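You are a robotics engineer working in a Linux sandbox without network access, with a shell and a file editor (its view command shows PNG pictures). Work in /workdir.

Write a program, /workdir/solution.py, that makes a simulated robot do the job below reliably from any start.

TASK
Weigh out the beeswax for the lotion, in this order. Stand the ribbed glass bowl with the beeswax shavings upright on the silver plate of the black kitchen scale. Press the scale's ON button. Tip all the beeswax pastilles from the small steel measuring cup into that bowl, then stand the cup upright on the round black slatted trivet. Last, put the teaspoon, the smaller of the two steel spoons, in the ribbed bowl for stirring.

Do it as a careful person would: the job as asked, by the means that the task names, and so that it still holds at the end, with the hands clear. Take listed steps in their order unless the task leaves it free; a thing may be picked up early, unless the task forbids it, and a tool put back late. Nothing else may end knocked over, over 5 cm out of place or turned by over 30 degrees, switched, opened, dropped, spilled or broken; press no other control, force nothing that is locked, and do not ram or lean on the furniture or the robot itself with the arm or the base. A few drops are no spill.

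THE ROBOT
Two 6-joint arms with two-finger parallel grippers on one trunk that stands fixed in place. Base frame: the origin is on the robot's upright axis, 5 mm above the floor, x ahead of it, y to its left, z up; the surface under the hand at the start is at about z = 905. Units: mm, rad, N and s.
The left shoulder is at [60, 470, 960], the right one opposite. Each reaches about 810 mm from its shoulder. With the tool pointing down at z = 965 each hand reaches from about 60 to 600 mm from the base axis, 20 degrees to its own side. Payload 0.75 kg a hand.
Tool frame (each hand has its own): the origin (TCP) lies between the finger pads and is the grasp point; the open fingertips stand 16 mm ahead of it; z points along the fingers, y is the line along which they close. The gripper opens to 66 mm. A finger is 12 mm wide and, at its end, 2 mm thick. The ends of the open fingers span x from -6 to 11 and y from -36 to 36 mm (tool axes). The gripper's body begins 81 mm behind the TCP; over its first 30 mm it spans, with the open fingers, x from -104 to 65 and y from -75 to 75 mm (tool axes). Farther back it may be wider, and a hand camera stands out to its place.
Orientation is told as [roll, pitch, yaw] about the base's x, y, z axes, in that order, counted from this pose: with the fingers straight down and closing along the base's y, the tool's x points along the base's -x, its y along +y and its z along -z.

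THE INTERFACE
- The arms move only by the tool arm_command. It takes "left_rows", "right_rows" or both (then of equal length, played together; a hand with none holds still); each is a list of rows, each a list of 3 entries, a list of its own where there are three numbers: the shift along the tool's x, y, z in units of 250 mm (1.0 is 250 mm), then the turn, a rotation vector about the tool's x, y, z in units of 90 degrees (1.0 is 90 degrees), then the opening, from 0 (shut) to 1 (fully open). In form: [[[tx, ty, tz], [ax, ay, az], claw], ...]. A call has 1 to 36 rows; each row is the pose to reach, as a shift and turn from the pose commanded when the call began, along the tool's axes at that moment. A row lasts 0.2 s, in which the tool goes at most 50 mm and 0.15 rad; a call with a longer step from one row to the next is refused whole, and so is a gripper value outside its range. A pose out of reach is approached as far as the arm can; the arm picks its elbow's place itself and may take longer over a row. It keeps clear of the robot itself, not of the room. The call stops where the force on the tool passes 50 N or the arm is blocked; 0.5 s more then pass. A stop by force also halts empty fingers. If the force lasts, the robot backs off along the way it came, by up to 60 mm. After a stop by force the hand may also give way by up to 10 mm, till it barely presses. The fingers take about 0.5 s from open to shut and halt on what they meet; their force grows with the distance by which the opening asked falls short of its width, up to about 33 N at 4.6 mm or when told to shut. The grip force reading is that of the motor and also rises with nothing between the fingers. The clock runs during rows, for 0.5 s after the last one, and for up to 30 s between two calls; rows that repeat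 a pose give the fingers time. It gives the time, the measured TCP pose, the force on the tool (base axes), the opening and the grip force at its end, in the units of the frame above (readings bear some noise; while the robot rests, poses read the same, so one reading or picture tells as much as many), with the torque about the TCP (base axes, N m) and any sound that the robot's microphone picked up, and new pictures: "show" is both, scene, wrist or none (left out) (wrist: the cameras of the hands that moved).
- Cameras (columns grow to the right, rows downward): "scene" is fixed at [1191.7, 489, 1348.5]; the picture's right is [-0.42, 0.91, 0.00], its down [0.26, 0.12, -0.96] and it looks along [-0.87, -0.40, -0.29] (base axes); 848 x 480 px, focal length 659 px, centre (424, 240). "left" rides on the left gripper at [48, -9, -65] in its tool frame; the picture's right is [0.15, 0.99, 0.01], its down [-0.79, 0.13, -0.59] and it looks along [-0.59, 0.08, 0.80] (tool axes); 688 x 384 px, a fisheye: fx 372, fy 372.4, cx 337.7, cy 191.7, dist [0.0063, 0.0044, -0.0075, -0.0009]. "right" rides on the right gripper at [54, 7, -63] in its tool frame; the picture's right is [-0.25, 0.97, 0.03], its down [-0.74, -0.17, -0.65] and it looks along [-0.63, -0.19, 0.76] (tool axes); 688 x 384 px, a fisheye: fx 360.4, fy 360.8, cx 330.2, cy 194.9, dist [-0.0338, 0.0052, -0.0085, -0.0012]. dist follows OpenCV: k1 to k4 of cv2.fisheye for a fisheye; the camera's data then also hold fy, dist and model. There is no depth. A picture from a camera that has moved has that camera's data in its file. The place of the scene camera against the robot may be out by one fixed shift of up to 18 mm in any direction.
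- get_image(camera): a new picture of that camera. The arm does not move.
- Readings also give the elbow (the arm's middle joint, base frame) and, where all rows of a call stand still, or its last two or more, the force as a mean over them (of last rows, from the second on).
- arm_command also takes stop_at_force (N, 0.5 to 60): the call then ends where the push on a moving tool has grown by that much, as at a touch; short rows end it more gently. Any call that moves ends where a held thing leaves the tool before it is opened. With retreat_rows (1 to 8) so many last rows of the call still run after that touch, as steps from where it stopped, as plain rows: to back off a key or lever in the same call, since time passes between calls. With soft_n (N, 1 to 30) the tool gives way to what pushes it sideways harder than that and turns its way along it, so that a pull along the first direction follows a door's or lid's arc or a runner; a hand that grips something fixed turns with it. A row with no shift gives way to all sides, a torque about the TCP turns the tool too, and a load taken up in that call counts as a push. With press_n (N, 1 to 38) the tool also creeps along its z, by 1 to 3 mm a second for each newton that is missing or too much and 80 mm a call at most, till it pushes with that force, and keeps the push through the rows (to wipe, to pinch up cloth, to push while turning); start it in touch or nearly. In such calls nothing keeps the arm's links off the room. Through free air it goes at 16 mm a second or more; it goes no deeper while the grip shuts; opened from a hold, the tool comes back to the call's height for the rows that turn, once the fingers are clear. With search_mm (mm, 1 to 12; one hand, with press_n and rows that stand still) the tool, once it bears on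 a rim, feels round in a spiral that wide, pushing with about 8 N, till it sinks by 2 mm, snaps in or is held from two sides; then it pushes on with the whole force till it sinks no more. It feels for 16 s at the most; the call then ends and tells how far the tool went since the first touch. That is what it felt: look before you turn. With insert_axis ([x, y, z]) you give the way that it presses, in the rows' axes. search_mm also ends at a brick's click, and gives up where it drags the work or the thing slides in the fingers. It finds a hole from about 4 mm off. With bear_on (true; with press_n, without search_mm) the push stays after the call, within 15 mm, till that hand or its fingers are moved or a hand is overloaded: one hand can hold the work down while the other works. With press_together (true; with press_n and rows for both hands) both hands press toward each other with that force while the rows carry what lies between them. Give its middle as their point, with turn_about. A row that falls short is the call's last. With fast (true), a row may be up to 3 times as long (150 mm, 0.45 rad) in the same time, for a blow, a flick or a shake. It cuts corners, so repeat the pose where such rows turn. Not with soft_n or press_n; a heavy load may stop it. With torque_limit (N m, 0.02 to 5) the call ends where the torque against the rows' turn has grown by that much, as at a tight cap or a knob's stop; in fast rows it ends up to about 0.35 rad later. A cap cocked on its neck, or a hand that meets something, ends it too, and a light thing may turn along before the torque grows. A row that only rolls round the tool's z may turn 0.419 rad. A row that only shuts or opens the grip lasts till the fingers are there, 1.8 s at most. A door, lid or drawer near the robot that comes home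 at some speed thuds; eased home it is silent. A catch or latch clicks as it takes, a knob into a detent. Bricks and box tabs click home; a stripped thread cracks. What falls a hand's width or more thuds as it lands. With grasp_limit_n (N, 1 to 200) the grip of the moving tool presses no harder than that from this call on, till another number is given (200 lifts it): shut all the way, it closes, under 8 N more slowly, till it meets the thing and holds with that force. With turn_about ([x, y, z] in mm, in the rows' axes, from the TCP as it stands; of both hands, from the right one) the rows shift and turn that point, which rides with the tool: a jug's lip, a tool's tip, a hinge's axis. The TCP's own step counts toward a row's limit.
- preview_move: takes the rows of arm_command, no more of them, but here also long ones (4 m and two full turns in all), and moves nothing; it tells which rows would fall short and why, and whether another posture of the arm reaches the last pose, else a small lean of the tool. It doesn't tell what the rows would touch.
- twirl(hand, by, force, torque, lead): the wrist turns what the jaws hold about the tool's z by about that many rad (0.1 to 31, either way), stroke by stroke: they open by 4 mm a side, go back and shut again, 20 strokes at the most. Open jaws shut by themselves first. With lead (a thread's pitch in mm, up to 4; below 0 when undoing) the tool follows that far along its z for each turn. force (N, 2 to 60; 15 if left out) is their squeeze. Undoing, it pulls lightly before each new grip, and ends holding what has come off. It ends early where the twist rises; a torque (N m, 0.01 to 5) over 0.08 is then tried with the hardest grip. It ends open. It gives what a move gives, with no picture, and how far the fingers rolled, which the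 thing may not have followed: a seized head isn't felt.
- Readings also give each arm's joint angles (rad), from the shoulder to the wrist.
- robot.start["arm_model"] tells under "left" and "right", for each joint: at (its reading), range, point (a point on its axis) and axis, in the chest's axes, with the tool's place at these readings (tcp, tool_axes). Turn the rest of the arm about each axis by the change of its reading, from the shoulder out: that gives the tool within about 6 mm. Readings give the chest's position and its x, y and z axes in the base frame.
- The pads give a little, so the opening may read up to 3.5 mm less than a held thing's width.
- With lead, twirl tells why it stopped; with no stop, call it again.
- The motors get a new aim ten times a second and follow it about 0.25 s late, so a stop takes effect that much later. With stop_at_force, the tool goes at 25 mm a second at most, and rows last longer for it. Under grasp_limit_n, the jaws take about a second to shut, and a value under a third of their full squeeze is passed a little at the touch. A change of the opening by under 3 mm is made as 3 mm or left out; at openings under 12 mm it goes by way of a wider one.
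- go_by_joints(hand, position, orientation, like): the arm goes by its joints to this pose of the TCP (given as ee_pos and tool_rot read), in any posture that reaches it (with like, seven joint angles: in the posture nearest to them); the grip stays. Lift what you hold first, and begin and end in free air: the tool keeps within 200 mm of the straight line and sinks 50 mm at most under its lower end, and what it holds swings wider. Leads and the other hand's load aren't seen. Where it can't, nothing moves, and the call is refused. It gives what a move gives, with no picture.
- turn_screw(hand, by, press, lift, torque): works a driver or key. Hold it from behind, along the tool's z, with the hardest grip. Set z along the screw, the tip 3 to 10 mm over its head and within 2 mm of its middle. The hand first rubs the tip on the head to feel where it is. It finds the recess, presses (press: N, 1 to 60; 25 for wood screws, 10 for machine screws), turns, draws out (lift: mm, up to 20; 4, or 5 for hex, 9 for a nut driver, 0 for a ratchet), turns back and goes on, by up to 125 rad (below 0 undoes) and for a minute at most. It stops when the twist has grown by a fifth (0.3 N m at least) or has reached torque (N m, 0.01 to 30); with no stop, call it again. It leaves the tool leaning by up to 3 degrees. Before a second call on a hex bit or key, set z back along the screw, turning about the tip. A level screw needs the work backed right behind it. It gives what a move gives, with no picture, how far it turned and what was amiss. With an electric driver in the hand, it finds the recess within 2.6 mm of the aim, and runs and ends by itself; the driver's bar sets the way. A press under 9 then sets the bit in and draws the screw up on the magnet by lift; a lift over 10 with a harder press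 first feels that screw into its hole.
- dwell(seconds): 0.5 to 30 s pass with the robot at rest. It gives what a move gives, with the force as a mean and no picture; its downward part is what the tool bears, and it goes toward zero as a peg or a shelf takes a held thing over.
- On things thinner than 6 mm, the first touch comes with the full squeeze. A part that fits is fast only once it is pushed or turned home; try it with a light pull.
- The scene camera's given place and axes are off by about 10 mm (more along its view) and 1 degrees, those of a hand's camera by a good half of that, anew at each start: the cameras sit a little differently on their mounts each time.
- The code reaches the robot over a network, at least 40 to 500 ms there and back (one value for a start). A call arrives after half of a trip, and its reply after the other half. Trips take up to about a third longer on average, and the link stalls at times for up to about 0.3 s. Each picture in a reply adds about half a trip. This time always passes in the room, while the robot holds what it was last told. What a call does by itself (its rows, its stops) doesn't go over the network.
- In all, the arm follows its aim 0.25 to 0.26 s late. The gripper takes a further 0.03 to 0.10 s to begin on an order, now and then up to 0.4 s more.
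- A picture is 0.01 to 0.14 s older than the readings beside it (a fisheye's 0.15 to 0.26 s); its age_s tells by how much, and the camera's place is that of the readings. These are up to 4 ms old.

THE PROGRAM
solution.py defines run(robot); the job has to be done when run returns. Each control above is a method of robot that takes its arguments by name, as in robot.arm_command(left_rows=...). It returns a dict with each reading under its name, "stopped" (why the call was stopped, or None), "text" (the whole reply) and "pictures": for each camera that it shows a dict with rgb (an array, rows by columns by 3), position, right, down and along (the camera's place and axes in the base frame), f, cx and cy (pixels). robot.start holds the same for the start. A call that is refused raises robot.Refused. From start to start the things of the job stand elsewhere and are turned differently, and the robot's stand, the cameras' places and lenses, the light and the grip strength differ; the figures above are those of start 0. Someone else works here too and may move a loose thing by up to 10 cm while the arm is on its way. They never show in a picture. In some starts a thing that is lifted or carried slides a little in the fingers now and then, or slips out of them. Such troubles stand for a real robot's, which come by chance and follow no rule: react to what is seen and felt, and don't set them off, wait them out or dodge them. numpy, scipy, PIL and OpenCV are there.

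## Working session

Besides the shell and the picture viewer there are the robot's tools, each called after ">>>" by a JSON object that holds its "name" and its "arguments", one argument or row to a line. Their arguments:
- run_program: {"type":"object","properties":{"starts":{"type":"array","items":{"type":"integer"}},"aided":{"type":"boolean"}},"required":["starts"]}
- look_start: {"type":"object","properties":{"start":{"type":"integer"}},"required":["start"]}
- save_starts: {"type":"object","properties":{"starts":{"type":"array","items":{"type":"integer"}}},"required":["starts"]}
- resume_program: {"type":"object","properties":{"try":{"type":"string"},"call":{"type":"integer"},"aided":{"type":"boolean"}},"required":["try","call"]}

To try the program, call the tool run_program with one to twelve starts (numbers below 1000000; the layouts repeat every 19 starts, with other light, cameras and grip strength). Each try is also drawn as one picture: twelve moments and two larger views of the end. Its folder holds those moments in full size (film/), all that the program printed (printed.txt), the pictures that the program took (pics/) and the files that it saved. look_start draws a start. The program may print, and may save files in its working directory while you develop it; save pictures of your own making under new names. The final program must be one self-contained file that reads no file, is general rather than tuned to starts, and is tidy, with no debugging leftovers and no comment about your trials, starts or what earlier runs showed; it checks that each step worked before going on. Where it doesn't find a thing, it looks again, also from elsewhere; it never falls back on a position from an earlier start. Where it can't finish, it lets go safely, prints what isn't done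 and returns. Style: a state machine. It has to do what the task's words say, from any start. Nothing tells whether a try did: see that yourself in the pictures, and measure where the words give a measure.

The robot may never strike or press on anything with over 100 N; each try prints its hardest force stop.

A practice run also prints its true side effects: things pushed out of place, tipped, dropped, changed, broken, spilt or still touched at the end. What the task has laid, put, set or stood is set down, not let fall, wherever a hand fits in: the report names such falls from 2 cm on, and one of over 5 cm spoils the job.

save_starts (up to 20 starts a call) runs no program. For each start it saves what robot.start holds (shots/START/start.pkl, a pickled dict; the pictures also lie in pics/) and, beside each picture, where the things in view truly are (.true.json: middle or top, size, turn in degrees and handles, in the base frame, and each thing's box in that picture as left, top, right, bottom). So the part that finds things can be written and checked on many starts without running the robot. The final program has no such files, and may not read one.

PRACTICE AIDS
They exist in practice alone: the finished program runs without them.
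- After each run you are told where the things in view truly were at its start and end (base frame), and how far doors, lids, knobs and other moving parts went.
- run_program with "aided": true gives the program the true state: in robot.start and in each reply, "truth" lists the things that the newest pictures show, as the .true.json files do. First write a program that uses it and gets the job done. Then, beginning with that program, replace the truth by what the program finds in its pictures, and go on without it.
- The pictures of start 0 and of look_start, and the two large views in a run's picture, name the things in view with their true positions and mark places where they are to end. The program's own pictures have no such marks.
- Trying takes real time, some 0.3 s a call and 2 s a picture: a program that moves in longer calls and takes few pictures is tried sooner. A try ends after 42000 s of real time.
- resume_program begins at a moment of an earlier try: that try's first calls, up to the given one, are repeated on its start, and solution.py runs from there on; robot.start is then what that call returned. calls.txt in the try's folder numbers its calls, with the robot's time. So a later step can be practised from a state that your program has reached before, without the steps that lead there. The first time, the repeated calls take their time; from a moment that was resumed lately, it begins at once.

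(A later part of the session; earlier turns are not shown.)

View /workdir/view/m.png

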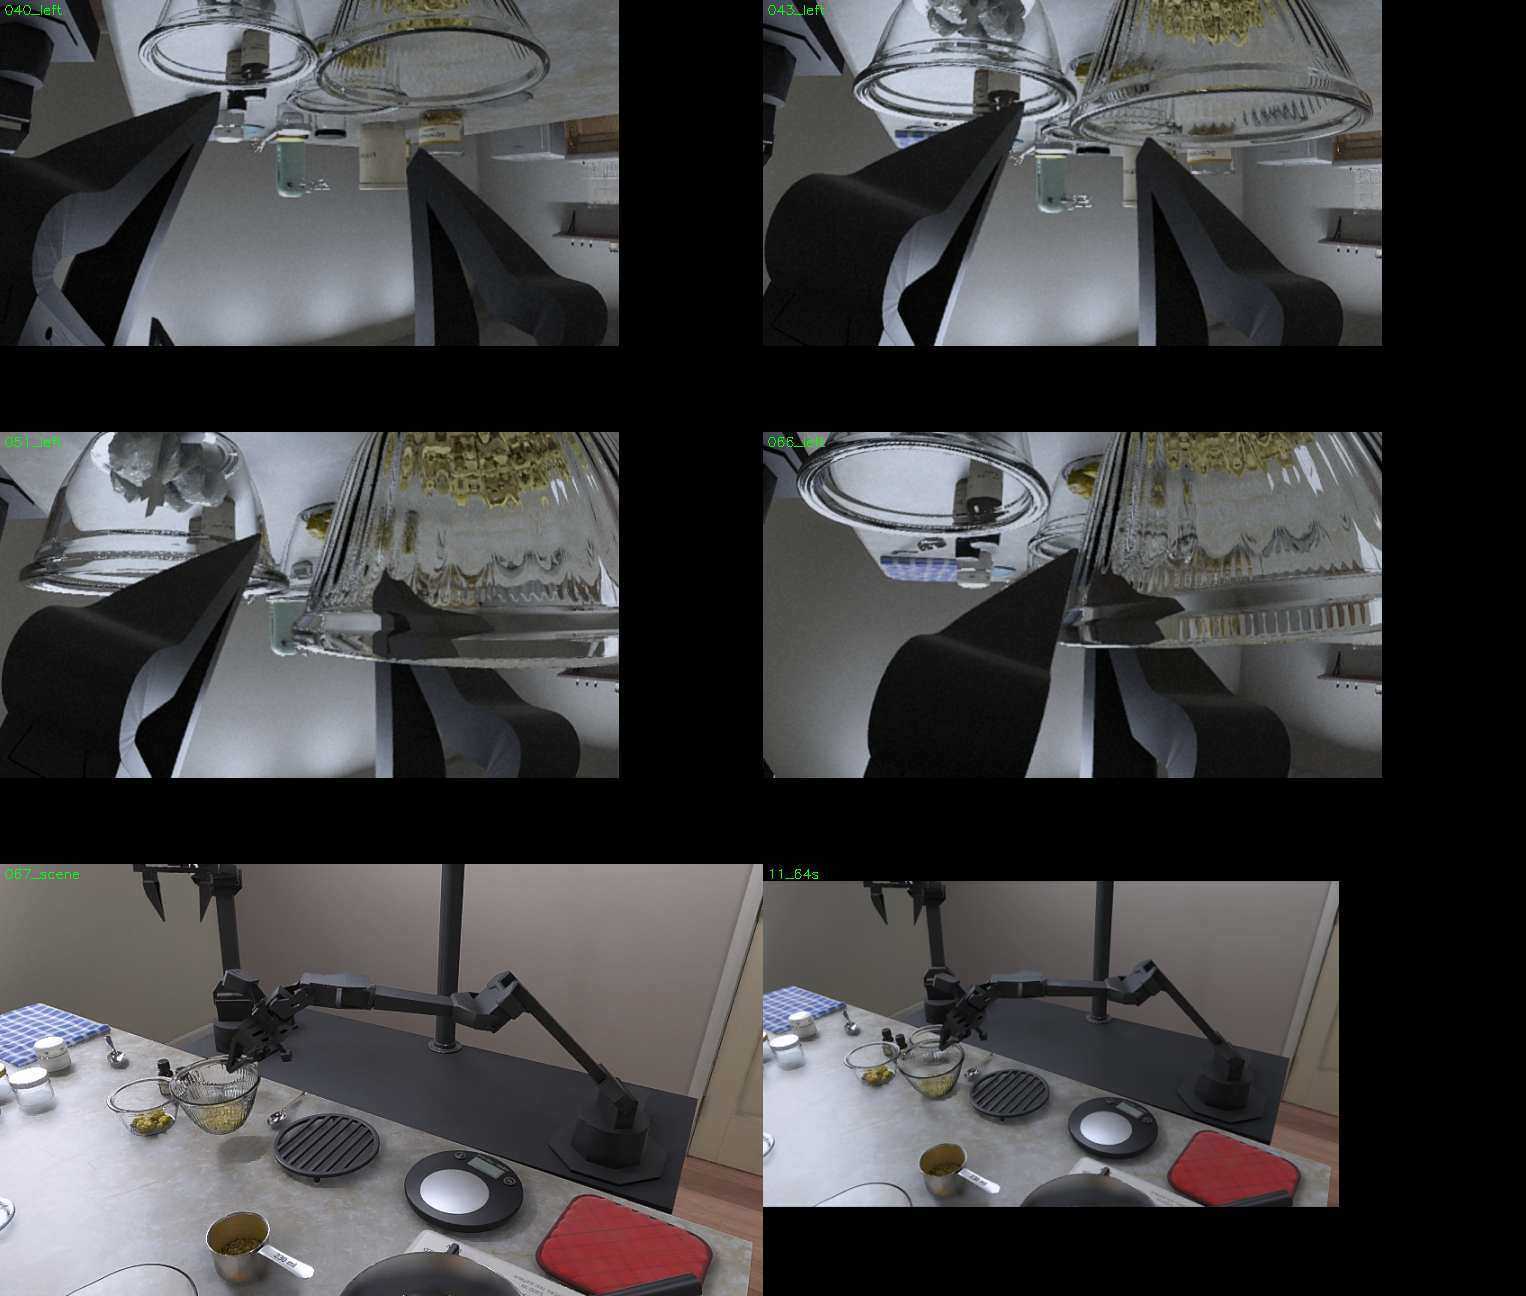

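```bash
cd /workdir && ls -la . dev dev/src runs | head -100 && cat dev/src/a_base.py dev/src/b_arm.py
```

```text
.:
total 64
drwxr-xr-x  8 agent agent  4096 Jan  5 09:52 .
drwxr-xr-x 22 root  root   4096 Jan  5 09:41 ..
drwxr-xr-x  3 agent agent  4096 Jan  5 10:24 dev
drwxr-xr-x  2 agent agent  4096 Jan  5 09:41 pics
drwxr-xr-x 11 agent agent  4096 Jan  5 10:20 runs
drwxr-xr-x 33 agent agent  4096 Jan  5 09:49 shots
-rw-r--r--  1 agent agent 30001 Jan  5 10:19 solution.py
drwxr-xr-x  3 agent agent  4096 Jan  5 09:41 start0
drwxr-xr-x  2 agent agent  4096 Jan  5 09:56 view

dev:
total 104
drwxr-xr-x 3 agent agent 4096 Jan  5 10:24 .
drwxr-xr-x 8 agent agent 4096 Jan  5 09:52 ..
-rw-r--r-- 1 agent agent 1926 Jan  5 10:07 cam0.py
-rw-r--r-- 1 agent agent 2706 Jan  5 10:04 core0.py
-rw-r--r-- 1 agent agent 1050 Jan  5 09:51 e1.py
-rw-r--r-- 1 agent agent 1326 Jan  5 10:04 e2.py
-rw-r--r-- 1 agent agent 1235 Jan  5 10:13 e3.py
-rw-r--r-- 1 agent agent 1300 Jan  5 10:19 e4.py
-rw-r--r-- 1 agent agent 1353 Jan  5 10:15 e5.py
-rw-r--r-- 1 agent agent 3235 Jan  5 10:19 e6.py
-rw-r--r-- 1 agent agent  849 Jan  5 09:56 mont.py
-rw-r--r-- 1 agent agent  963 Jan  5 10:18 rp.py
drwxr-xr-x 2 agent agent 4096 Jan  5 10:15 src
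-rw-r--r-- 1 agent agent  779 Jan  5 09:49 t1.py
-rw-r--r-- 1 agent agent  660 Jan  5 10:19 t10.py
-rw-r--r-- 1 agent agent  792 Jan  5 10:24 t11.py
-rw-r--r-- 1 agent agent  473 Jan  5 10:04 t2.py
-rw-r--r-- 1 agent agent  425 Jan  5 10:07 t3.py
-rw-r--r-- 1 agent agent 3626 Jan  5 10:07 t4.py
-rw-r--r-- 1 agent agent 1672 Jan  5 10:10 t5.py
-rw-r--r-- 1 agent agent  989 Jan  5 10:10 t6.py
-rw-r--r-- 1 agent agent 2688 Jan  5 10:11 t7.py
-rw-r--r-- 1 agent agent 1279 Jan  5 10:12 t8.py
-rw-r--r-- 1 agent agent 1254 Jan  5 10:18 t9.py
-rw-r--r-- 1 agent agent  589 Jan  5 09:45 tr.py
-rw-r--r-- 1 agent agent 1437 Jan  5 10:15 wrap.py

dev/src:
total 40
drwxr-xr-x 2 agent agent 4096 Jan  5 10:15 .
drwxr-xr-x 3 agent agent 4096 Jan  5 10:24 ..
-rw-r--r-- 1 agent agent 3296 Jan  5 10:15 a_base.py
-rw-r--r-- 1 agent agent 9253 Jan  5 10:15 b_arm.py
-rw-r--r-- 1 agent agent 4924 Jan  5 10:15 c_view.py
-rw-r--r-- 1 agent agent 6556 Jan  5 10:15 d_calib.py

runs:
total 44
drwxr-xr-x 11 agent agent 4096 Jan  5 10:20 .
drwxr-xr-x  8 agent agent 4096 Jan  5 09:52 ..
drwxr-xr-x  4 agent agent 4096 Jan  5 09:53 003_start0
drwxr-xr-x  4 agent agent 4096 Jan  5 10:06 004_start0
drwxr-xr-x  4 agent agent 4096 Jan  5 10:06 004_start1
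drwxr-xr-x  4 agent agent 4096 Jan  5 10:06 004_start18
drwxr-xr-x  4 agent agent 4096 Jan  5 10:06 004_start9
drwxr-xr-x  4 agent agent 4096 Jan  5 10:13 005_start3
drwxr-xr-x  4 agent agent 4096 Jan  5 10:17 006_start2
drwxr-xr-x  4 agent agent 4096 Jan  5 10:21 007_start12
drwxr-xr-x  4 agent agent 4096 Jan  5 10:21 007_start2
"""Weigh out beeswax with a two-armed robot.

The ribbed bowl goes on the scale, the scale is switched on, the pastilles are
tipped from the cup into the bowl, the cup goes on the trivet and the teaspoon
into the bowl. Lengths are in mm, angles in rad, poses are 4x4 matrices in the
base frame. The state machine is the class Job at the end of this file.
"""
from dataclasses import dataclass

import cv2
import numpy as np
from scipy.ndimage import gaussian_filter1d, map_coordinates
from scipy.optimize import least_squares
from scipy.spatial import ConvexHull
from scipy.spatial.transform import Rotation

X, Y, Z = np.eye(3)
DEG = np.pi / 180
SIDES = ("left", "right")


class Retry(Exception):
    """A step did not work; the state machine looks again and repeats it."""


class GiveUp(Exception):
    """The job cannot be finished."""


# ------------------------------------------------------------------ geometry

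def unit(v):
    return v / (np.linalg.norm(v, axis=-1, keepdims=True) + 1e-12)


def norm(v):
    return np.linalg.norm(v, axis=-1)


def wrap(angle):
    return (angle + np.pi) % (2 * np.pi) - np.pi


def bearing(v):
    return np.arctan2(v[..., 1], v[..., 0])


def heading(angle):
    """Level unit vectors at the given bearings."""
    return np.stack([np.cos(angle), np.sin(angle), np.zeros_like(angle)], -1)


def around(count):
    return np.arange(count) * 2 * np.pi / count


def shift(v):
    """Translations; like turn, it takes arrays of values as well."""
    v = np.asarray(v, float)
    pose = np.zeros(v.shape[:-1] + (4, 4)) + np.eye(4)
    pose[..., :3, 3] = v
    return pose


def turn(axis, angle):
    """Rotations about the axis "x", "y" or "z"."""
    i, j = {"x": (1, 2), "y": (2, 0), "z": (0, 1)}[axis]
    pose = np.zeros(np.shape(angle) + (4, 4)) + np.eye(4)
    pose[..., i, i] = pose[..., j, j] = np.cos(angle)
    pose[..., j, i] = np.sin(angle)
    pose[..., i, j] = -pose[..., j, i]
    return pose


def twist(move, rotvec):
    pose = shift(move)
    pose[..., :3, :3] = Rotation.from_rotvec(rotvec).as_matrix()
    return pose


def inverse(pose):
    return np.linalg.inv(pose)


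def place_of(pose):
    return pose[..., :3, 3]


def carry(pose, points):
    """Points (n, 3) given in the axes of a pose, in the outer frame."""
    return points @ np.swapaxes(pose[..., :3, :3], -1, -2) + pose[..., None, :3, 3]


def rotvec_between(a, b):
    return Rotation.from_matrix(a[:3, :3].T @ b[:3, :3]).as_rotvec()


def between(a, b, fractions):
    """Poses on the straight way from a to b."""
    t = np.asarray(fractions)[:, None]
    return a @ twist(t * place_of(inverse(a) @ b), t * rotvec_between(a, b))


def eased(steps):
    """Fractions up to 1 that start and end slowly, no step over 1/steps."""
    count = int(np.ceil(steps)) + 2
    speed = np.minimum(np.minimum(np.arange(count), np.arange(count)[::-1]) + 1, 3)
    return np.cumsum(speed) / speed.sum()


def tool_pose(point, azimuth, tilt, roll=0.0):
    """Fingers down, tilted forward along the azimuth, then rolled."""
    return shift(point) @ turn("z", azimuth) @ turn("y", np.pi - tilt) @ turn("z", roll)


def grid(*axes):
    """All combinations of the given values, as one flat array per axis."""
    return [a.ravel() for a in np.meshgrid(*axes, indexing="ij")]


# ---------------------------------------------------------------------- arms

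MAX_GAP = 66.0
TIP = np.array([3.3, 0.0, 16.0])  # middle of the fingertips, in tool axes


class Arm:
    """Kinematics and motion of one arm.

    The motors' readings are off by a joint error that Calibration finds.
    "Motor" angles are as read; all other angles and poses are true ones.
    """

    SAG = np.array([0, 3.4, 0, 30, 10, 0]) * 1e-3  # rad per N m
    DRAG = np.array([1.5, 10, 7, 2, 3, 2]) * 1e-3  # rad lost to friction
    DRAG_BY_LOAD = np.array([0, 1.0, 0, 0, 0, 0]) * 1e-3

    def __init__(self, robot, side):
        self.robot, self.side = robot, side
        model = robot.start["arm_model"][side]
        points, axes, at, limits = (np.delete(model[key], 2, 0)
                                    for key in ("point", "axis", "at", "range"))
        upper, fore = points[2] - points[1], points[4] - points[2]
        hand = np.array(model["tcp"]) - points[4]
        self.shoulder = points[1] + robot.start["chest position"]
        self.upper, self.fore, self.hand = norm(upper), norm(fore), norm(hand)
        self.crank = np.arctan2(upper @ np.cross(axes[1], Z), upper[2]) - at[1]
        self.signs = np.sign([axes[0] @ Z, 1, 1, axes[3] @ fore, 1, axes[5] @ hand])
        self.low, self.high = np.sort(limits * self.signs[:, None]).T
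        self.low[2] = self.crank + 0.2  # the elbow stays bent
        self.low[4] = 0.15  # and so does the wrist
        self.offset, self.flex = np.zeros(6), np.zeros(6)
        self.mount = np.eye(4)  # correction of the camera's place on the hand
        self.load = 0.0  # kg
        self.opening = MAX_GAP
        self.read(robot.start)
        self.lean, self.trim = np.zeros(6), np.zeros(6)
        self.goal, self.commanded = self.motors, self.reading

    def frames(self, q):
        """Frames after each joint; the last one is the tool's pose."""
        waist = shift(self.shoulder) @ turn("z", q[..., 0])
        upper = waist @ turn("y", q[..., 1] + self.crank)
        fore = upper @ shift(self.upper * Z) @ turn("y", q[..., 2] - self.crank)
        rolled = fore @ shift(self.fore * Z) @ turn("z", q[..., 3])
        wrist = rolled @ turn("y", q[..., 4])
        tool = wrist @ shift(self.hand * Z) @ turn("z", q[..., 5])
        return waist, upper, fore, rolled, wrist, tool

    def forward(self, q):
        return self.frames(q)[-1]

    def solve(self, poses):
        """Joint angles, elbow up; out of reach, the elbow comes out straight."""
        wrist = place_of(poses) - poses[..., :3, 2] * self.hand - self.shoulder
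        cosine = (norm(wrist) ** 2 - self.upper ** 2 - self.fore ** 2) / (2 * self.upper * self.fore)
        bend = np.arccos(np.clip(cosine, -1, 1))
        rise = (np.arctan2(norm(wrist[..., :2]), wrist[..., 2])
                - np.arctan2(self.fore * np.sin(bend), self.upper + self.fore * np.cos(bend)))
        rest = turn("y", -rise - bend) @ turn("z", -bearing(wrist)) @ poses
        return np.stack([bearing(wrist), rise - self.crank, bend + self.crank,
                         np.arctan2(rest[..., 1, 2], rest[..., 0, 2]),
                         np.arccos(np.clip(rest[..., 2, 2], -1, 1)),
                         np.arctan2(rest[..., 2, 1], -rest[..., 2, 0])], -1)

    def slack(self, poses):
        """How far the nearest joint is from its limit; below 0: out of reach."""
        q = self.solve(poses)
        return np.minimum(q - self.low, self.high - q).min(-1)

    def weight_torques(self, q):
        frames = self.frames(q)
        _, shoulder, elbow, wrist, _, tcp = map(place_of, frames)
        masses = ((1, (shoulder + elbow) / 2, 0.8), (2, (elbow + wrist) / 2, 0.75),
                  (5, 0.6 * wrist + 0.4 * tcp, 0.7), (5, tcp, self.load))
        torques = []
        for joint, (frame, column) in enumerate(zip(frames, (2, 1, 1, 2, 1, 2))):
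            lever = sum((at - place_of(frame)) * kg for link, at, kg in masses if link >= joint)
            axis = frame[..., :3, column]
            torques.append(9.8e-3 * (lever[..., 0] * axis[..., 1] - lever[..., 1] * axis[..., 0]))
        return np.stack(torques, -1)

    def joint_error(self, torques):
        return self.offset + self.flex * torques

    def read(self, reply):
        def get(name):
            return np.array(reply[f"{self.side}_{name}"], float)

        roll, pitch, yaw = get("tool_rot")
        self.reading = (shift(get("ee_pos")) @ turn("z", yaw) @ turn("y", pitch)
                        @ turn("x", roll) @ turn("y", np.pi))
        self.motors = np.delete(get("joint angles"), 2) * self.signs
        self.gap = float(get("finger_gap"))

    @property
    def joints(self):
        return self.motors + self.joint_error(self.weight_torques(self.motors))

    @property
    def pose(self):
        """Where the tool is."""
        return self.forward(self.joints)

    @property
    def target(self):
        """Where the tool was last sent."""
        return self.forward(self.goal + self.joint_error(self.weight_torques(self.goal)))

    def aim_for(self, motors):
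        """The command that brings the soft, dragging joints to these angles."""
        torques = self.weight_torques(motors)
        drag = self.DRAG + self.DRAG_BY_LOAD * np.abs(torques)
        return self.forward(motors + self.lean * drag - self.SAG * torques + self.trim)

    def anchor(self, pose):
        """Go to a pose by an absolute command, so that the command is known."""
        q = self.solve(pose)
        motors = q - self.joint_error(self.weight_torques(q))
        self.lean, self.trim = np.sign(motors - self.motors), np.zeros(6)
        aim = self.aim_for(motors)
        angles = Rotation.from_matrix((aim @ turn("y", np.pi))[:3, :3]).as_euler("xyz")
        reply = self.robot.go_by_joints(hand=self.side, position=place_of(aim).tolist(),
                                        orientation=angles.tolist())
        self.goal, self.commanded = motors, aim
        self.take(reply)

    def take(self, reply):
        self.read(reply)
        if reply["stopped"]:
            self.goal, self.trim = self.motors, np.zeros(6)
            self.commanded = self.aim_for(self.motors)
            raise Retry(f"the {self.side} arm was stopped: {reply['stopped']}")

    def play(self, path, opening=None, hold=0):
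        """Run through joint angles, one row each, and rest for hold rows."""
        if opening is not None:
            self.opening = opening
        aims = [self.commanded]
        for q in path:
            motors = q - self.joint_error(self.weight_torques(q))
            step = motors - self.goal
            lean = np.clip(self.lean + np.where(np.abs(step) > 1e-4, step, 0) / 5e-4, -1, 1)
            self.trim *= (1 - np.abs(lean - self.lean) / 2) * np.exp(-np.abs(step).max())
            self.lean, self.goal = lean, motors
            aim = self.aim_for(motors)
            count = 1 + int(max(norm(place_of(aim - aims[-1])) / 48,
                                norm(rotvec_between(aims[-1], aim)) / 0.145))
            aims += list(between(aims[-1], aim, np.arange(1, count + 1) / count))
        aims = aims[1:] + aims[-1:] * hold
        for first in range(0, len(aims), 36):
            part, base = aims[first:first + 36], self.commanded
            rows = [[(place_of(inverse(base) @ aim) / 250).tolist(),
                     (rotvec_between(base, aim) / (np.pi / 2)).tolist(),
                     self.opening / MAX_GAP] for aim in part]
            reply = self.robot.arm_command(**{f"{self.side}_rows": rows})
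            self.commanded = part[-1]
            self.take(reply)

    def follow(self, poses, **options):
        """Run through tool poses, one row each."""
        path = self.solve(poses)
        jumps = np.abs(np.diff(np.vstack([self.goal, path]), axis=0))
        if self.slack(poses).min() < -0.03 or jumps.max() > 1.0:
            raise Retry(f"the way is out of the {self.side} arm's reach")
        self.play(path, **options)

    def line(self, pose, step=25.0, **options):
        """Go straight to a pose, by at most step mm a row."""
        start = self.target
        steps = max(norm(place_of(pose - start)), 300 * norm(rotvec_between(start, pose))) / step
        self.follow(between(start, pose, eased(steps)), **options)

    def swing(self, pose, **options):
        """Go to a pose by turning all joints evenly; for free air."""
        start, end = self.solve(self.target), self.solve(pose)
        steps = np.abs((end - start) / [0.08, 0.1, 0.12, 0.12, 0.12, 0.13]).max()
        self.play(start + eased(steps)[:, None] * (end - start), **options)

    def settle(self, tolerance=1.5, rounds=4):
        """Take up what the joints still lack of the last target."""
        for _ in range(rounds):
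            if norm(place_of(self.pose - self.target)) < tolerance:
                return
            lack = self.goal - self.motors
            back = (lack * self.lean <= 0) & (np.abs(lack) > 0.002)
            self.trim = np.where(back, 0, np.clip(self.trim + lack, -0.04, 0.04))
            self.lean = np.where(back, np.sign(lack), self.lean)
            self.play([self.solve(self.target)])

    def set_opening(self, opening):
        self.play([], opening=opening, hold=3)
```

```bash
cd /workdir && cat dev/src/c_view.py dev/src/d_calib.py
```

```text
# ------------------------------------------------------------------ pictures

# Corners of one finger in tool axes, y counted from its tip's inner face.
FINGER = np.array([[8.2, 0, 16], [8.2, 2, 16], [-1.6, 0, 16], [-1.6, 2, 16],
                   [20.6, 5.9, -45], [20.6, 28.1, -45], [-23.2, 5.9, -45], [-23.2, 28.1, -45]])


def finger_corners(gap, sign):
    return (FINGER + gap / 2 * Y) * [1, sign, 1]


def blur(image, sigma):
    return cv2.GaussianBlur(image, (0, 0), sigma)


def sample(image, pixels, outside="nearest"):
    return map_coordinates(image, [pixels[..., 1], pixels[..., 0]], order=1, mode=outside)


class View:
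    """A picture with its camera's geometry; arm is None for the scene camera."""

    def __init__(self, picture, arm=None):
        self.arm = arm
        self.rgb = np.asarray(picture["rgb"], np.float32)
        self.gray = np.log(blur(self.rgb.mean(2), 0.7) + 10)
        self.focal = np.array([picture["f"], picture.get("fy", picture["f"])])
        self.middle = np.array([picture["cx"], picture["cy"]])
        self.dist = picture["dist"] if picture.get("model") == "fisheye" else None
        u, _, vt = np.linalg.svd(np.transpose([picture[k] for k in ("right", "down", "along")]))
        self.pose = shift(picture["position"])
        self.pose[:3, :3] = u @ vt
        self.clear = np.ones(self.gray.shape, np.float32)  # 0 where nothing can be seen
        if arm:
            self.motors, self.gap = arm.motors, arm.gap
            self.torques = arm.weight_torques(arm.motors)
            self.rounding = inverse(arm.forward(arm.motors)) @ arm.reading
            self.bracket = inverse(arm.reading) @ self.pose
            self.locate()
            self.mask_fingers()

    def locate(self):
        """Set the tool's and the camera's pose from the arm's calibration."""
        arm = self.arm
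        self.tool = arm.forward(self.motors + arm.joint_error(self.torques)) @ self.rounding
        self.pose = self.tool @ self.bracket @ arm.mount

    def mask_fingers(self):
        rows, columns = self.gray.shape
        rays = self.local_rays(np.dstack(np.meshgrid(np.arange(columns), np.arange(rows))))
        hidden = rays[..., 2] < np.cos(58 * DEG)
        camera = inverse(self.pose) @ self.tool
        for sign in (-1, 1):
            corners = carry(camera, finger_corners(self.gap, sign))
            faces = ConvexHull(np.vstack([corners, np.zeros(3)])).equations
            hidden |= (rays @ faces[np.abs(faces[:, 3]) < 1e-6, :3].T < 0.008).all(-1)
        self.clear = (~hidden).astype(np.float32)

    @property
    def eye(self):
        return place_of(self.pose)

    def spread(self, angle):
        return np.polyval([*self.dist[::-1], 1], np.minimum(angle, 1.25) ** 2)

    def local_pixels(self, points):
        """Pixels of points given in the camera's axes."""
        if self.dist is None:
            scale = 1 / np.maximum(points[..., 2], 1e-3)
        else:
            radius = np.hypot(points[..., 0], points[..., 1]) + 1e-9
            angle = np.arctan2(radius, points[..., 2])
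            scale = angle * self.spread(angle) / radius
        return points[..., :2] * scale[..., None] * self.focal + self.middle

    def local_rays(self, pixels):
        """Unit rays of pixels, in the camera's axes."""
        flat = (pixels - self.middle) / self.focal
        radius = norm(flat)[..., None]
        angle = np.arctan(radius)
        if self.dist is not None:
            for _ in range(6):
                angle = radius / self.spread(angle)
        return np.concatenate([unit(flat) * np.sin(angle), np.cos(angle)], -1)

    def pixels(self, points):
        return self.local_pixels((points - self.eye) @ self.pose[:3, :3])

    def sees(self, points):
        return sample(self.clear, self.pixels(points), "constant") > 0.99


class Plan:
    """A view redrawn as seen from straight above, true at the middle's height.

    Columns run along the base's x, rows along its y.
    """

    def __init__(self, view, middle, reach, cell):
        self.cell = cell
        count = int(reach / cell)
        self.corner = middle - count * cell * (X + Y)
        cells = np.dstack(np.meshgrid(*[np.arange(2 * count + 1)] * 2))
        self.points = self.point(cells)
        pixels = view.pixels(self.points).astype(np.float32)
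        shrink = cell * view.focal[0] / norm(middle - view.eye)
        self.rgb = cv2.remap(blur(view.rgb, max(0.35 * shrink, 0.3)), pixels, None,
                             cv2.INTER_LINEAR, borderMode=cv2.BORDER_REPLICATE)
        self.clear = cv2.remap(view.clear, pixels, None, cv2.INTER_LINEAR) > 0.99
        self.log = np.log(self.rgb + 10)
        self.gray = np.log(self.rgb.mean(2) + 10)

    def point(self, cells):
        return self.corner + np.asarray(cells) @ np.eye(2, 3) * self.cell


def erode(mask, size):
    return cv2.erode(mask.astype(np.uint8), np.ones((size, size), np.uint8)) > 0


# --------------------------------------------------------------- calibration

class Calibration:
    """Finds the joint errors, the hand cameras' mounts and the counter's height.

    The outline of the fingers ties each camera to its hand; the pattern of the
    flat counter, matched between pictures, ties the hands to the counter.
    """

    # Expected sizes, per arm: joint offsets, joint flex, mount shift, mount turn.
    SPREAD = np.r_[0.02, 0.012, 0.02, 0.05, 0.04, 0.04, 1e-6, 0.001, 0.002, 0.01, 0.01, 1e-6,
                   4, 4, 7, [0.006] * 3]

    def __init__(self, arms, counter=905.0):
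        self.arms, self.nominal, self.counter = arms, counter, counter
        self.values = np.zeros(2 * len(self.SPREAD) + 1)
        self.outlines, self.views, self.features, self.matches = {}, [], [], []
        self.sift = cv2.SIFT_create(1500, contrastThreshold=0.02)

    def find_fingers(self, views):
        """Fit the outline of the open fingers in the mean of one hand's views."""
        view = views[0]
        gray = np.mean([np.minimum(v.gray, np.median(v.gray[:120])) for v in views], 0)
        points, ahead = [], []
        for sign in (-1, 1):
            corners = finger_corners(view.gap, sign)
            for a, b, span in ((5, 1, (0.45, 0.95, 16)), (0, 2, (0.2, 0.85, 8)), (2, 6, (0.07, 0.75, 18))):
                edge = corners[b] - corners[a]
                points.append(corners[a] + np.linspace(*span)[:, None] * edge)
                ahead.append(points[-1] + sign * 0.1 * unit(edge))
        points, ahead = (carry(inverse(view.bracket), np.vstack(p)) for p in (points, ahead))
        along = unit(view.local_pixels(ahead) - view.local_pixels(points))
        outward = np.stack([-along[:, 1], along[:, 0]], -1)
        moves = np.transpose(grid(*[np.arange(-r, r + 1, 1.5) for r in (13.5, 13.5, 24)]))
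        pixels, soft = view.local_pixels(points - moves[:, None]), blur(gray, 2)
        contrast = sample(soft, pixels + 5 * outward) - sample(soft, pixels - 5 * outward)
        mount = np.r_[moves[contrast.sum(1).argmax()], 0, 0, 0]
        for reach in (9, 4):
            pixels = view.local_pixels(carry(inverse(twist(mount[:3], mount[3:])), points))
            steps = np.arange(-reach, reach + 0.1, 0.25)
            profiles = np.exp(sample(gray, pixels[:, None] + outward[:, None] * steps[:, None]))
            rise = gaussian_filter1d(profiles, 2, axis=1, order=1)
            found = pixels + outward * steps[rise.argmax(1), None]
            self.outlines[view.arm] = (view, points, outward, found)
            mount = least_squares(
                lambda m: np.r_[self.outline_misfit(view.arm, twist(m[:3], m[3:])), m / self.SPREAD[12:]],
                mount, x_scale=self.SPREAD[12:], loss="soft_l1").x
        first = self.arms.index(view.arm) * len(self.SPREAD)
        self.values[first + 12:first + 18] = mount / self.SPREAD[12:]
        self.apply(self.values)
        for other in views:
            other.locate()
            other.mask_fingers()

    def outline_misfit(self, arm, mount):
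        view, points, outward, found = self.outlines[arm]
        return 2 * ((view.local_pixels(carry(inverse(mount), points)) - found) * outward).sum(1)

    def add(self, view):
        """Match the counter's pattern in a hand's view with the earlier views."""
        height = view.eye[2] - self.counter
        middle = view.eye - height * Z + 0.8 * height * view.pose[:3, 2] * [1, 1, 0]
        plan = Plan(view, middle, min(1.5 * height, 450), 1.2)
        tint = 1.5 * plan.log[..., 2] - 0.5 * plan.log[..., 0]
        detail = blur(tint, 1) - blur(tint, 8)
        usable = plan.clear & (norm(plan.points - view.eye) < 2.2 * height)
        if usable.sum() < 2000:
            return
        usable &= (np.abs(detail) < 0.2) & (plan.gray > np.percentile(plan.gray[usable], 70) - 0.6)
        spots, codes = self.sift.detectAndCompute(np.clip(128 + 800 * detail, 0, 255).astype(np.uint8),
                                                  erode(usable, 13).astype(np.uint8))
        if len(spots) < 12:
            return
        points = plan.point([spot.pt for spot in spots])
        rays = unit((points - view.eye) @ view.pose[:3, :3])
        pairs = []
        for index, (old_points, old_codes, old_rays) in enumerate(self.features):
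            near = (norm(points[:, None] - old_points) < 90).astype(np.uint8)
            best = [m for m in cv2.BFMatcher().knnMatch(codes, old_codes, 2, near) if len(m) == 2]
            good = [(a.queryIdx, a.trainIdx) for a, b in best if a.distance < 0.72 * b.distance]
            if len(good) < 12:
                continue
            new, old = np.transpose(good)
            flat = cv2.findHomography(points[new, :2], old_points[old, :2], cv2.RANSAC, 2.0)[1]
            kept = np.flatnonzero(flat)
            if len(kept) >= 12:
                some = kept[::1 + len(kept) // 50]
                pairs.append((len(kept), len(self.views), index, rays[new[some]], old_rays[old[some]]))
        self.matches += [pair[1:] for pair in sorted(pairs, key=lambda p: -p[0])[:4]]
        self.views.append(view)
        self.features.append((points, codes, rays))

    def apply(self, values):
        for arm, part in zip(self.arms, values[:-1].reshape(2, -1) * self.SPREAD):
            arm.offset, arm.flex, arm.mount = part[:6], part[6:12], twist(part[12:15], part[15:])
        self.counter = self.nominal + 12 * values[-1]
        for view in self.views:
            view.locate()

    def misfit(self, values):
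        self.apply(values)
        parts = [self.outline_misfit(arm, arm.mount) for arm in self.outlines]
        for first, second, *rays in self.matches:
            spots, ranges = [], 0
            for view, local in zip((self.views[first], self.views[second]), rays):
                ray = local @ view.pose[:3, :3].T
                length = (self.counter - view.eye[2]) / ray[:, 2:]
                spots.append(view.eye[:2] + ray[:, :2] * length)
                ranges = ranges + length
            parts.append(((spots[0] - spots[1]) * 700 / ranges).ravel())
        return np.concatenate(parts)

    def solve(self, widths=(1.0,)):
        """Fit all values; each width is a round that distrusts larger misfits."""
        for width in widths:
            trust = 1 / np.sqrt(1 + (self.misfit(self.values) / width) ** 2)
            self.values = least_squares(lambda v: np.r_[self.misfit(v) * trust, 1.5 * v],
                                        self.values, max_nfev=4).x
        self.apply(self.values)
```

```bash
cd /workdir && cat dev/e4.py dev/e6.py dev/wrap.py dev/rp.py dev/tr.py dev/mont.py dev/t11.py
```

```text
def snap(robot, arm):
    arm.play([], hold=1)
    return View(robot.get_image(camera=arm.side)['pictures'][arm.side], arm)
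def survey(robot):
    arms = [Arm(robot, s) for s in SIDES]; cal = Calibration(arms); allv = []
    for arm in arms:
        inw = -np.sign(arm.shoulder[1]); views = [View(robot.start['pictures'][arm.side], arm)]
        for k, (az, r, h, tilt, roll) in enumerate(((-15, 300, 270, 5, 0), (20, 400, 230, 5, -25), (60, 260, 250, 20, 10), (50, 440, 210, 8, -20), (30, 270, 290, 8, 10))):
            az = az * DEG * inw
            pose = tool_pose(arm.shoulder + r * heading(az) + h * Z, az, tilt * DEG, -roll * DEG * inw)
            (arm.swing if k else arm.anchor)(pose)
            0 and print(arm.side, 'slack', arm.slack(pose).round(2), 'err', place_of(arm.pose - pose), (arm.motors - arm.goal) * 1000)
            views.append(snap(robot, arm))
        cal.find_fingers(views); allv += views
    t = _time.time()
    for v in allv: cal.add(v)
    print('add', _time.time() - t, len(cal.matches))
    cal.solve((30, 8, 2, 1)); print('solve', _time.time() - t)
    print('counter', cal.counter, TRUTH['teaspoon']['foot_top_z'], np.median(np.abs(cal.misfit(cal.values))))
    for a in arms: print(a.offset / DEG, a.flex / DEG, place_of(a.mount))
    return arms, cal, allv
def pinch(radius, height, lean, azimuth, slant, flip):
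    return (turn('z', azimuth) @ shift([radius, 0, height]) @ turn('y', lean) @ turn('z', np.pi / 2 + flip * np.pi) @ turn('y', np.pi - slant))
def st(robot, arm, tag, names=('ribbed glass bowl',), scene=False):
    v = snap(robot, arm); r = robot.log[-2][2]
    if scene: robot.get_image(camera='scene')
    print(tag, len(robot.log) - 1, 'err', place_of(arm.pose - arm.target), 'dq', ((arm.motors - arm.goal) * 1000).round(), 'gap', arm.gap, r[arm.side + '_grip_force'], r[arm.side + '_contact_force'], [{k: TRUTH[n].get(k) for k in ('centre', 'tilt', 'yaw', 'now', 'foot_top_z') if k in TRUTH[n]} for n in names])
    return v
def run(robot):
    arms, cal, views = survey(robot)
    B = np.array(TRUTH['ribbed glass bowl']['centre']) - 45 * Z; S = np.array(TRUTH['scale plate_top']['top']); yaw = (TRUTH['scale plate_top']['yaw'] + 90) * DEG
    best = []
    for arm in arms:
        az, sl, fl, sp = grid(around(24), np.arange(0, 56, 5) * DEG, [0, 1], np.arange(-90, 91, 15) * DEG)
        G = pinch(63.5, 76, 14 * DEG, az, sl, fl); a = shift(B) @ G; b = shift(S) @ turn('z', sp) @ G
        ok = np.min([arm.slack(p) for p in (a, shift(55 * Z) @ a, a @ shift(-70 * Z), b, shift(40 * Z) @ b)], 0)
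        cost = sl + 0.3 * np.abs(arm.solve(a)[:, 5]) + 0.3 * np.abs(arm.solve(b)[:, 5]) + 100 * (ok < 0.12)
        i = cost.argmin(); best.append((cost[i], arm, a[i], b[i], (az[i] / DEG, sl[i] / DEG, fl[i], sp[i] / DEG)))
    c, arm, a, b, info = min(best, key=lambda x: x[0]); print(c, arm.side, info, arm.solve(a))
    arm.swing(a @ shift(-110 * Z)); cal.add(st(robot, arm, 'pre')); cal.solve()
    arm.line(a @ shift(-55 * Z), opening=40); cal.add(st(robot, arm, 'pre')); cal.solve()
    arm.line(a, step=12); arm.settle(); st(robot, arm, 'at')
    arm.set_opening(0); st(robot, arm, 'shut', scene=True)
    for k in range(3):
        arm.line(shift((k + 1) * 17 * Z) @ a, step=8); st(robot, arm, 'lift', scene=k == 2)
    arm.line(shift(32 * Z) @ b, step=18); st(robot, arm, 'over', scene=True)
    arm.settle(); st(robot, arm, 'settled')
    for h in (15, 10, 6, 3, 0, -3):
        arm.line(shift(h * Z) @ b, step=5); st(robot, arm, 'down %d' % h)
    arm.set_opening(36); st(robot, arm, 'open')
    arm.line(b @ shift(-70 * Z), step=12); st(robot, arm, 'back', scene=True)
    arm.line(shift(50 * Z) @ arm.target @ shift(-30 * Z), opening=66)
    arm.swing(tool_pose(arm.shoulder + [260, 0, 230], 0, .1))
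    arm = arms[0]; K = np.array(TRUTH['scale power button']['handles'][0]); az = bearing(S - K)
    P = tool_pose(K, az, 28 * DEG) @ shift(-TIP); print('press', arm.solve(P), cal.counter)
    arm.swing(shift(60 * Z) @ P @ shift(-100 * Z)); cal.add(st(robot, arm, 'look')); cal.solve()
    arm.line(P @ shift(-70 * Z)); cal.add(st(robot, arm, 'look')); cal.solve()
    arm.line(shift(14 * Z) @ P, opening=0, step=12); arm.settle(); nm = ('scale power button', 'ribbed glass bowl')
    st(robot, arm, 'hover', nm, scene=True)
    for h in (8, 5, 3, 1, -1, -3, -5):
        arm.line(shift(h * Z) @ P, step=3); st(robot, arm, 'press %d' % h, nm)
    arm.line(shift(14 * Z) @ P, step=6); arm.line(P @ shift(-70 * Z), opening=66); st(robot, arm, 'after', nm, scene=True)


# ---- development wrapper
import sys as _sys, pickle as _pickle, traceback as _tb, time as _time
np.set_printoptions(precision=2, suppress=True, linewidth=220)
TRUTH = {}
class _Rec:
    def __init__(s, robot):
        s._r = robot; s.start = robot.start; s.Refused = robot.Refused; s.log = [('start', {}, robot.start)]; s._t(robot.start)
    def _t(s, r):
        for t in r.get('truth') or []: TRUTH[t['name'] + ('_top' if 'top' in t else '')] = t
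    def __getattr__(s, n):
        f = getattr(s._r, n)
        def g(**k):
            try: r = f(**k)
            except s.Refused as e:
                s.log.append((n, k, {'refused': str(e)})); print('   REFUSED', n, e); raise
            s.log.append((n, k, r)); s._t(r)
            if r.get('stopped'): print('   STOPPED call', len(s.log) - 1, r['stopped'])
            for l in r.get('text', '').splitlines():
                if 'sound' in l or 'heard' in l: print('   call', len(s.log) - 1, l)
            return r
        return g
_run = run
def run(robot):
    out = _sys.stdout; _sys.stdout = open('log.txt', 'w', buffering=1); rec = _Rec(robot); globals()['REC'] = rec
    try: _run(rec)
    except Exception: _tb.print_exc(file=_sys.stdout)
    finally:
        print('cpu', round(_time.process_time()))
        _pickle.dump(rec.log, open('log.pkl', 'wb')); _sys.stdout.close(); _sys.stdout = out
        print(''.join(l[:150] for l in open('log.txt').readlines()[-2:]))
import pickle,glob,sys,time as _time
import numpy as np
np.set_printoptions(precision=2, suppress=True, linewidth=220)
from mont import mont
for _f in sorted(glob.glob('/workdir/dev/src/*.py')): exec(compile(open(_f).read(),_f,'exec'))
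def load(name):
    log=pickle.load(open(glob.glob(f'/workdir/runs/{name}/log.pkl')[0],'rb')); T={}
    for _,_,r in log[::-1]:
        for t in r.get('truth') or []: T[t['name']+('_top' if 'top' in t else '')]=t
    return log,T
class Fake:
    def __init__(s,log): s.start=log[0][2]
def bgr(rgb,gain=None):
    g=gain or 200/np.percentile(rgb,90)
    return np.clip(rgb[...,::-1]*g,0,255).astype(np.uint8).copy()
def views_of(log):
    arms={s:Arm(Fake(log),s) for s in SIDES}; V=[]
    for i,(n,k,r) in enumerate(log):
        if 'left_ee_pos' in r: [a.read(r) for a in arms.values()]
        for s,p in r.get('pictures',{}).items():
            v=View(p,arms.get(s)); v.call=i; V.append(v)
    return list(arms.values()),V
import json,glob,sys
def truth(s):
    T={}
    for c in ('scene','left','right'):
        for t in json.load(open(f'/workdir/shots/{s}/pics/000_{c}.true.json'))['things']:
            n=t['name']+('_top' if 'top' in t else '')
            T[n]=t
    return T
if __name__=='__main__':
    names=set()
    for s in range(19): names|=set(truth(s))
    for n in sorted(names):
        print(n)
        for s in range(19):
            t=truth(s).get(n)
            if t: print('  ',s,t.get('centre',t.get('top')),t.get('size'),t.get('yaw'),t.get('foot_top_z'),t.get('handles'), t.get('tilt'))
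import cv2,sys,numpy as np,os
def mont(files,cols=2,scale=1.0,out='/workdir/view/m.png',labels=None):
    ims=[]
    for i,f in enumerate(files):
        im=cv2.imread(f) if isinstance(f,str) else f.copy()
        if scale!=1: im=cv2.resize(im,None,fx=scale,fy=scale,interpolation=cv2.INTER_AREA if scale<1 else cv2.INTER_CUBIC)
        lab=labels[i] if labels else (os.path.basename(f)[:-4] if isinstance(f,str) else '')
        cv2.putText(im,lab,(4,14),0,0.45,(0,255,0),1)
        ims.append(im)
    h=max(i.shape[0] for i in ims); w=max(i.shape[1] for i in ims)
    rows=(len(ims)+cols-1)//cols
    M=np.zeros((h*rows,w*cols,3),np.uint8)
    for k,im in enumerate(ims): M[k//cols*h:k//cols*h+im.shape[0],k%cols*w:k%cols*w+im.shape[1]]=im
    cv2.imwrite(out,M)
if __name__=='__main__':
    mont(sys.argv[3:],int(sys.argv[1]),float(sys.argv[2]))
from rp import *
def jac(arm,q):
    fr=arm.frames(q); tcp=place_of(fr[-1]); J=[]
    for f,c in zip(fr,(2,1,1,2,1,2)):
        a=f[:3,c]; J.append(np.r_[np.cross(a,(tcp-place_of(f))/1000),a])
    return np.array(J).T
if __name__=='__main__':
  for name in sys.argv[1:]:
    log,T=load(name); arms={s:Arm(Fake(log),s) for s in SIDES}
    for i,(n,k,r) in enumerate(log):
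        if n=='arm_command' and 'left_rows' in k:
            a=arms['left']; q0=a.motors; a.read(r); w=np.r_[r['left_contact_force'],r['left_torque']]
            if len(k['left_rows'])>1: print(i,'bend',(a.motors[2]-a.crank).round(2),'dq',((a.motors-q0)*1000)[:3].round(),'g',a.weight_torques(a.motors)[1:3],'tau',jac(a,a.motors).T@w,'|F|',norm(w[:3]).round())
    print(r['text'][-900:] if name==sys.argv[-1] else '')
```

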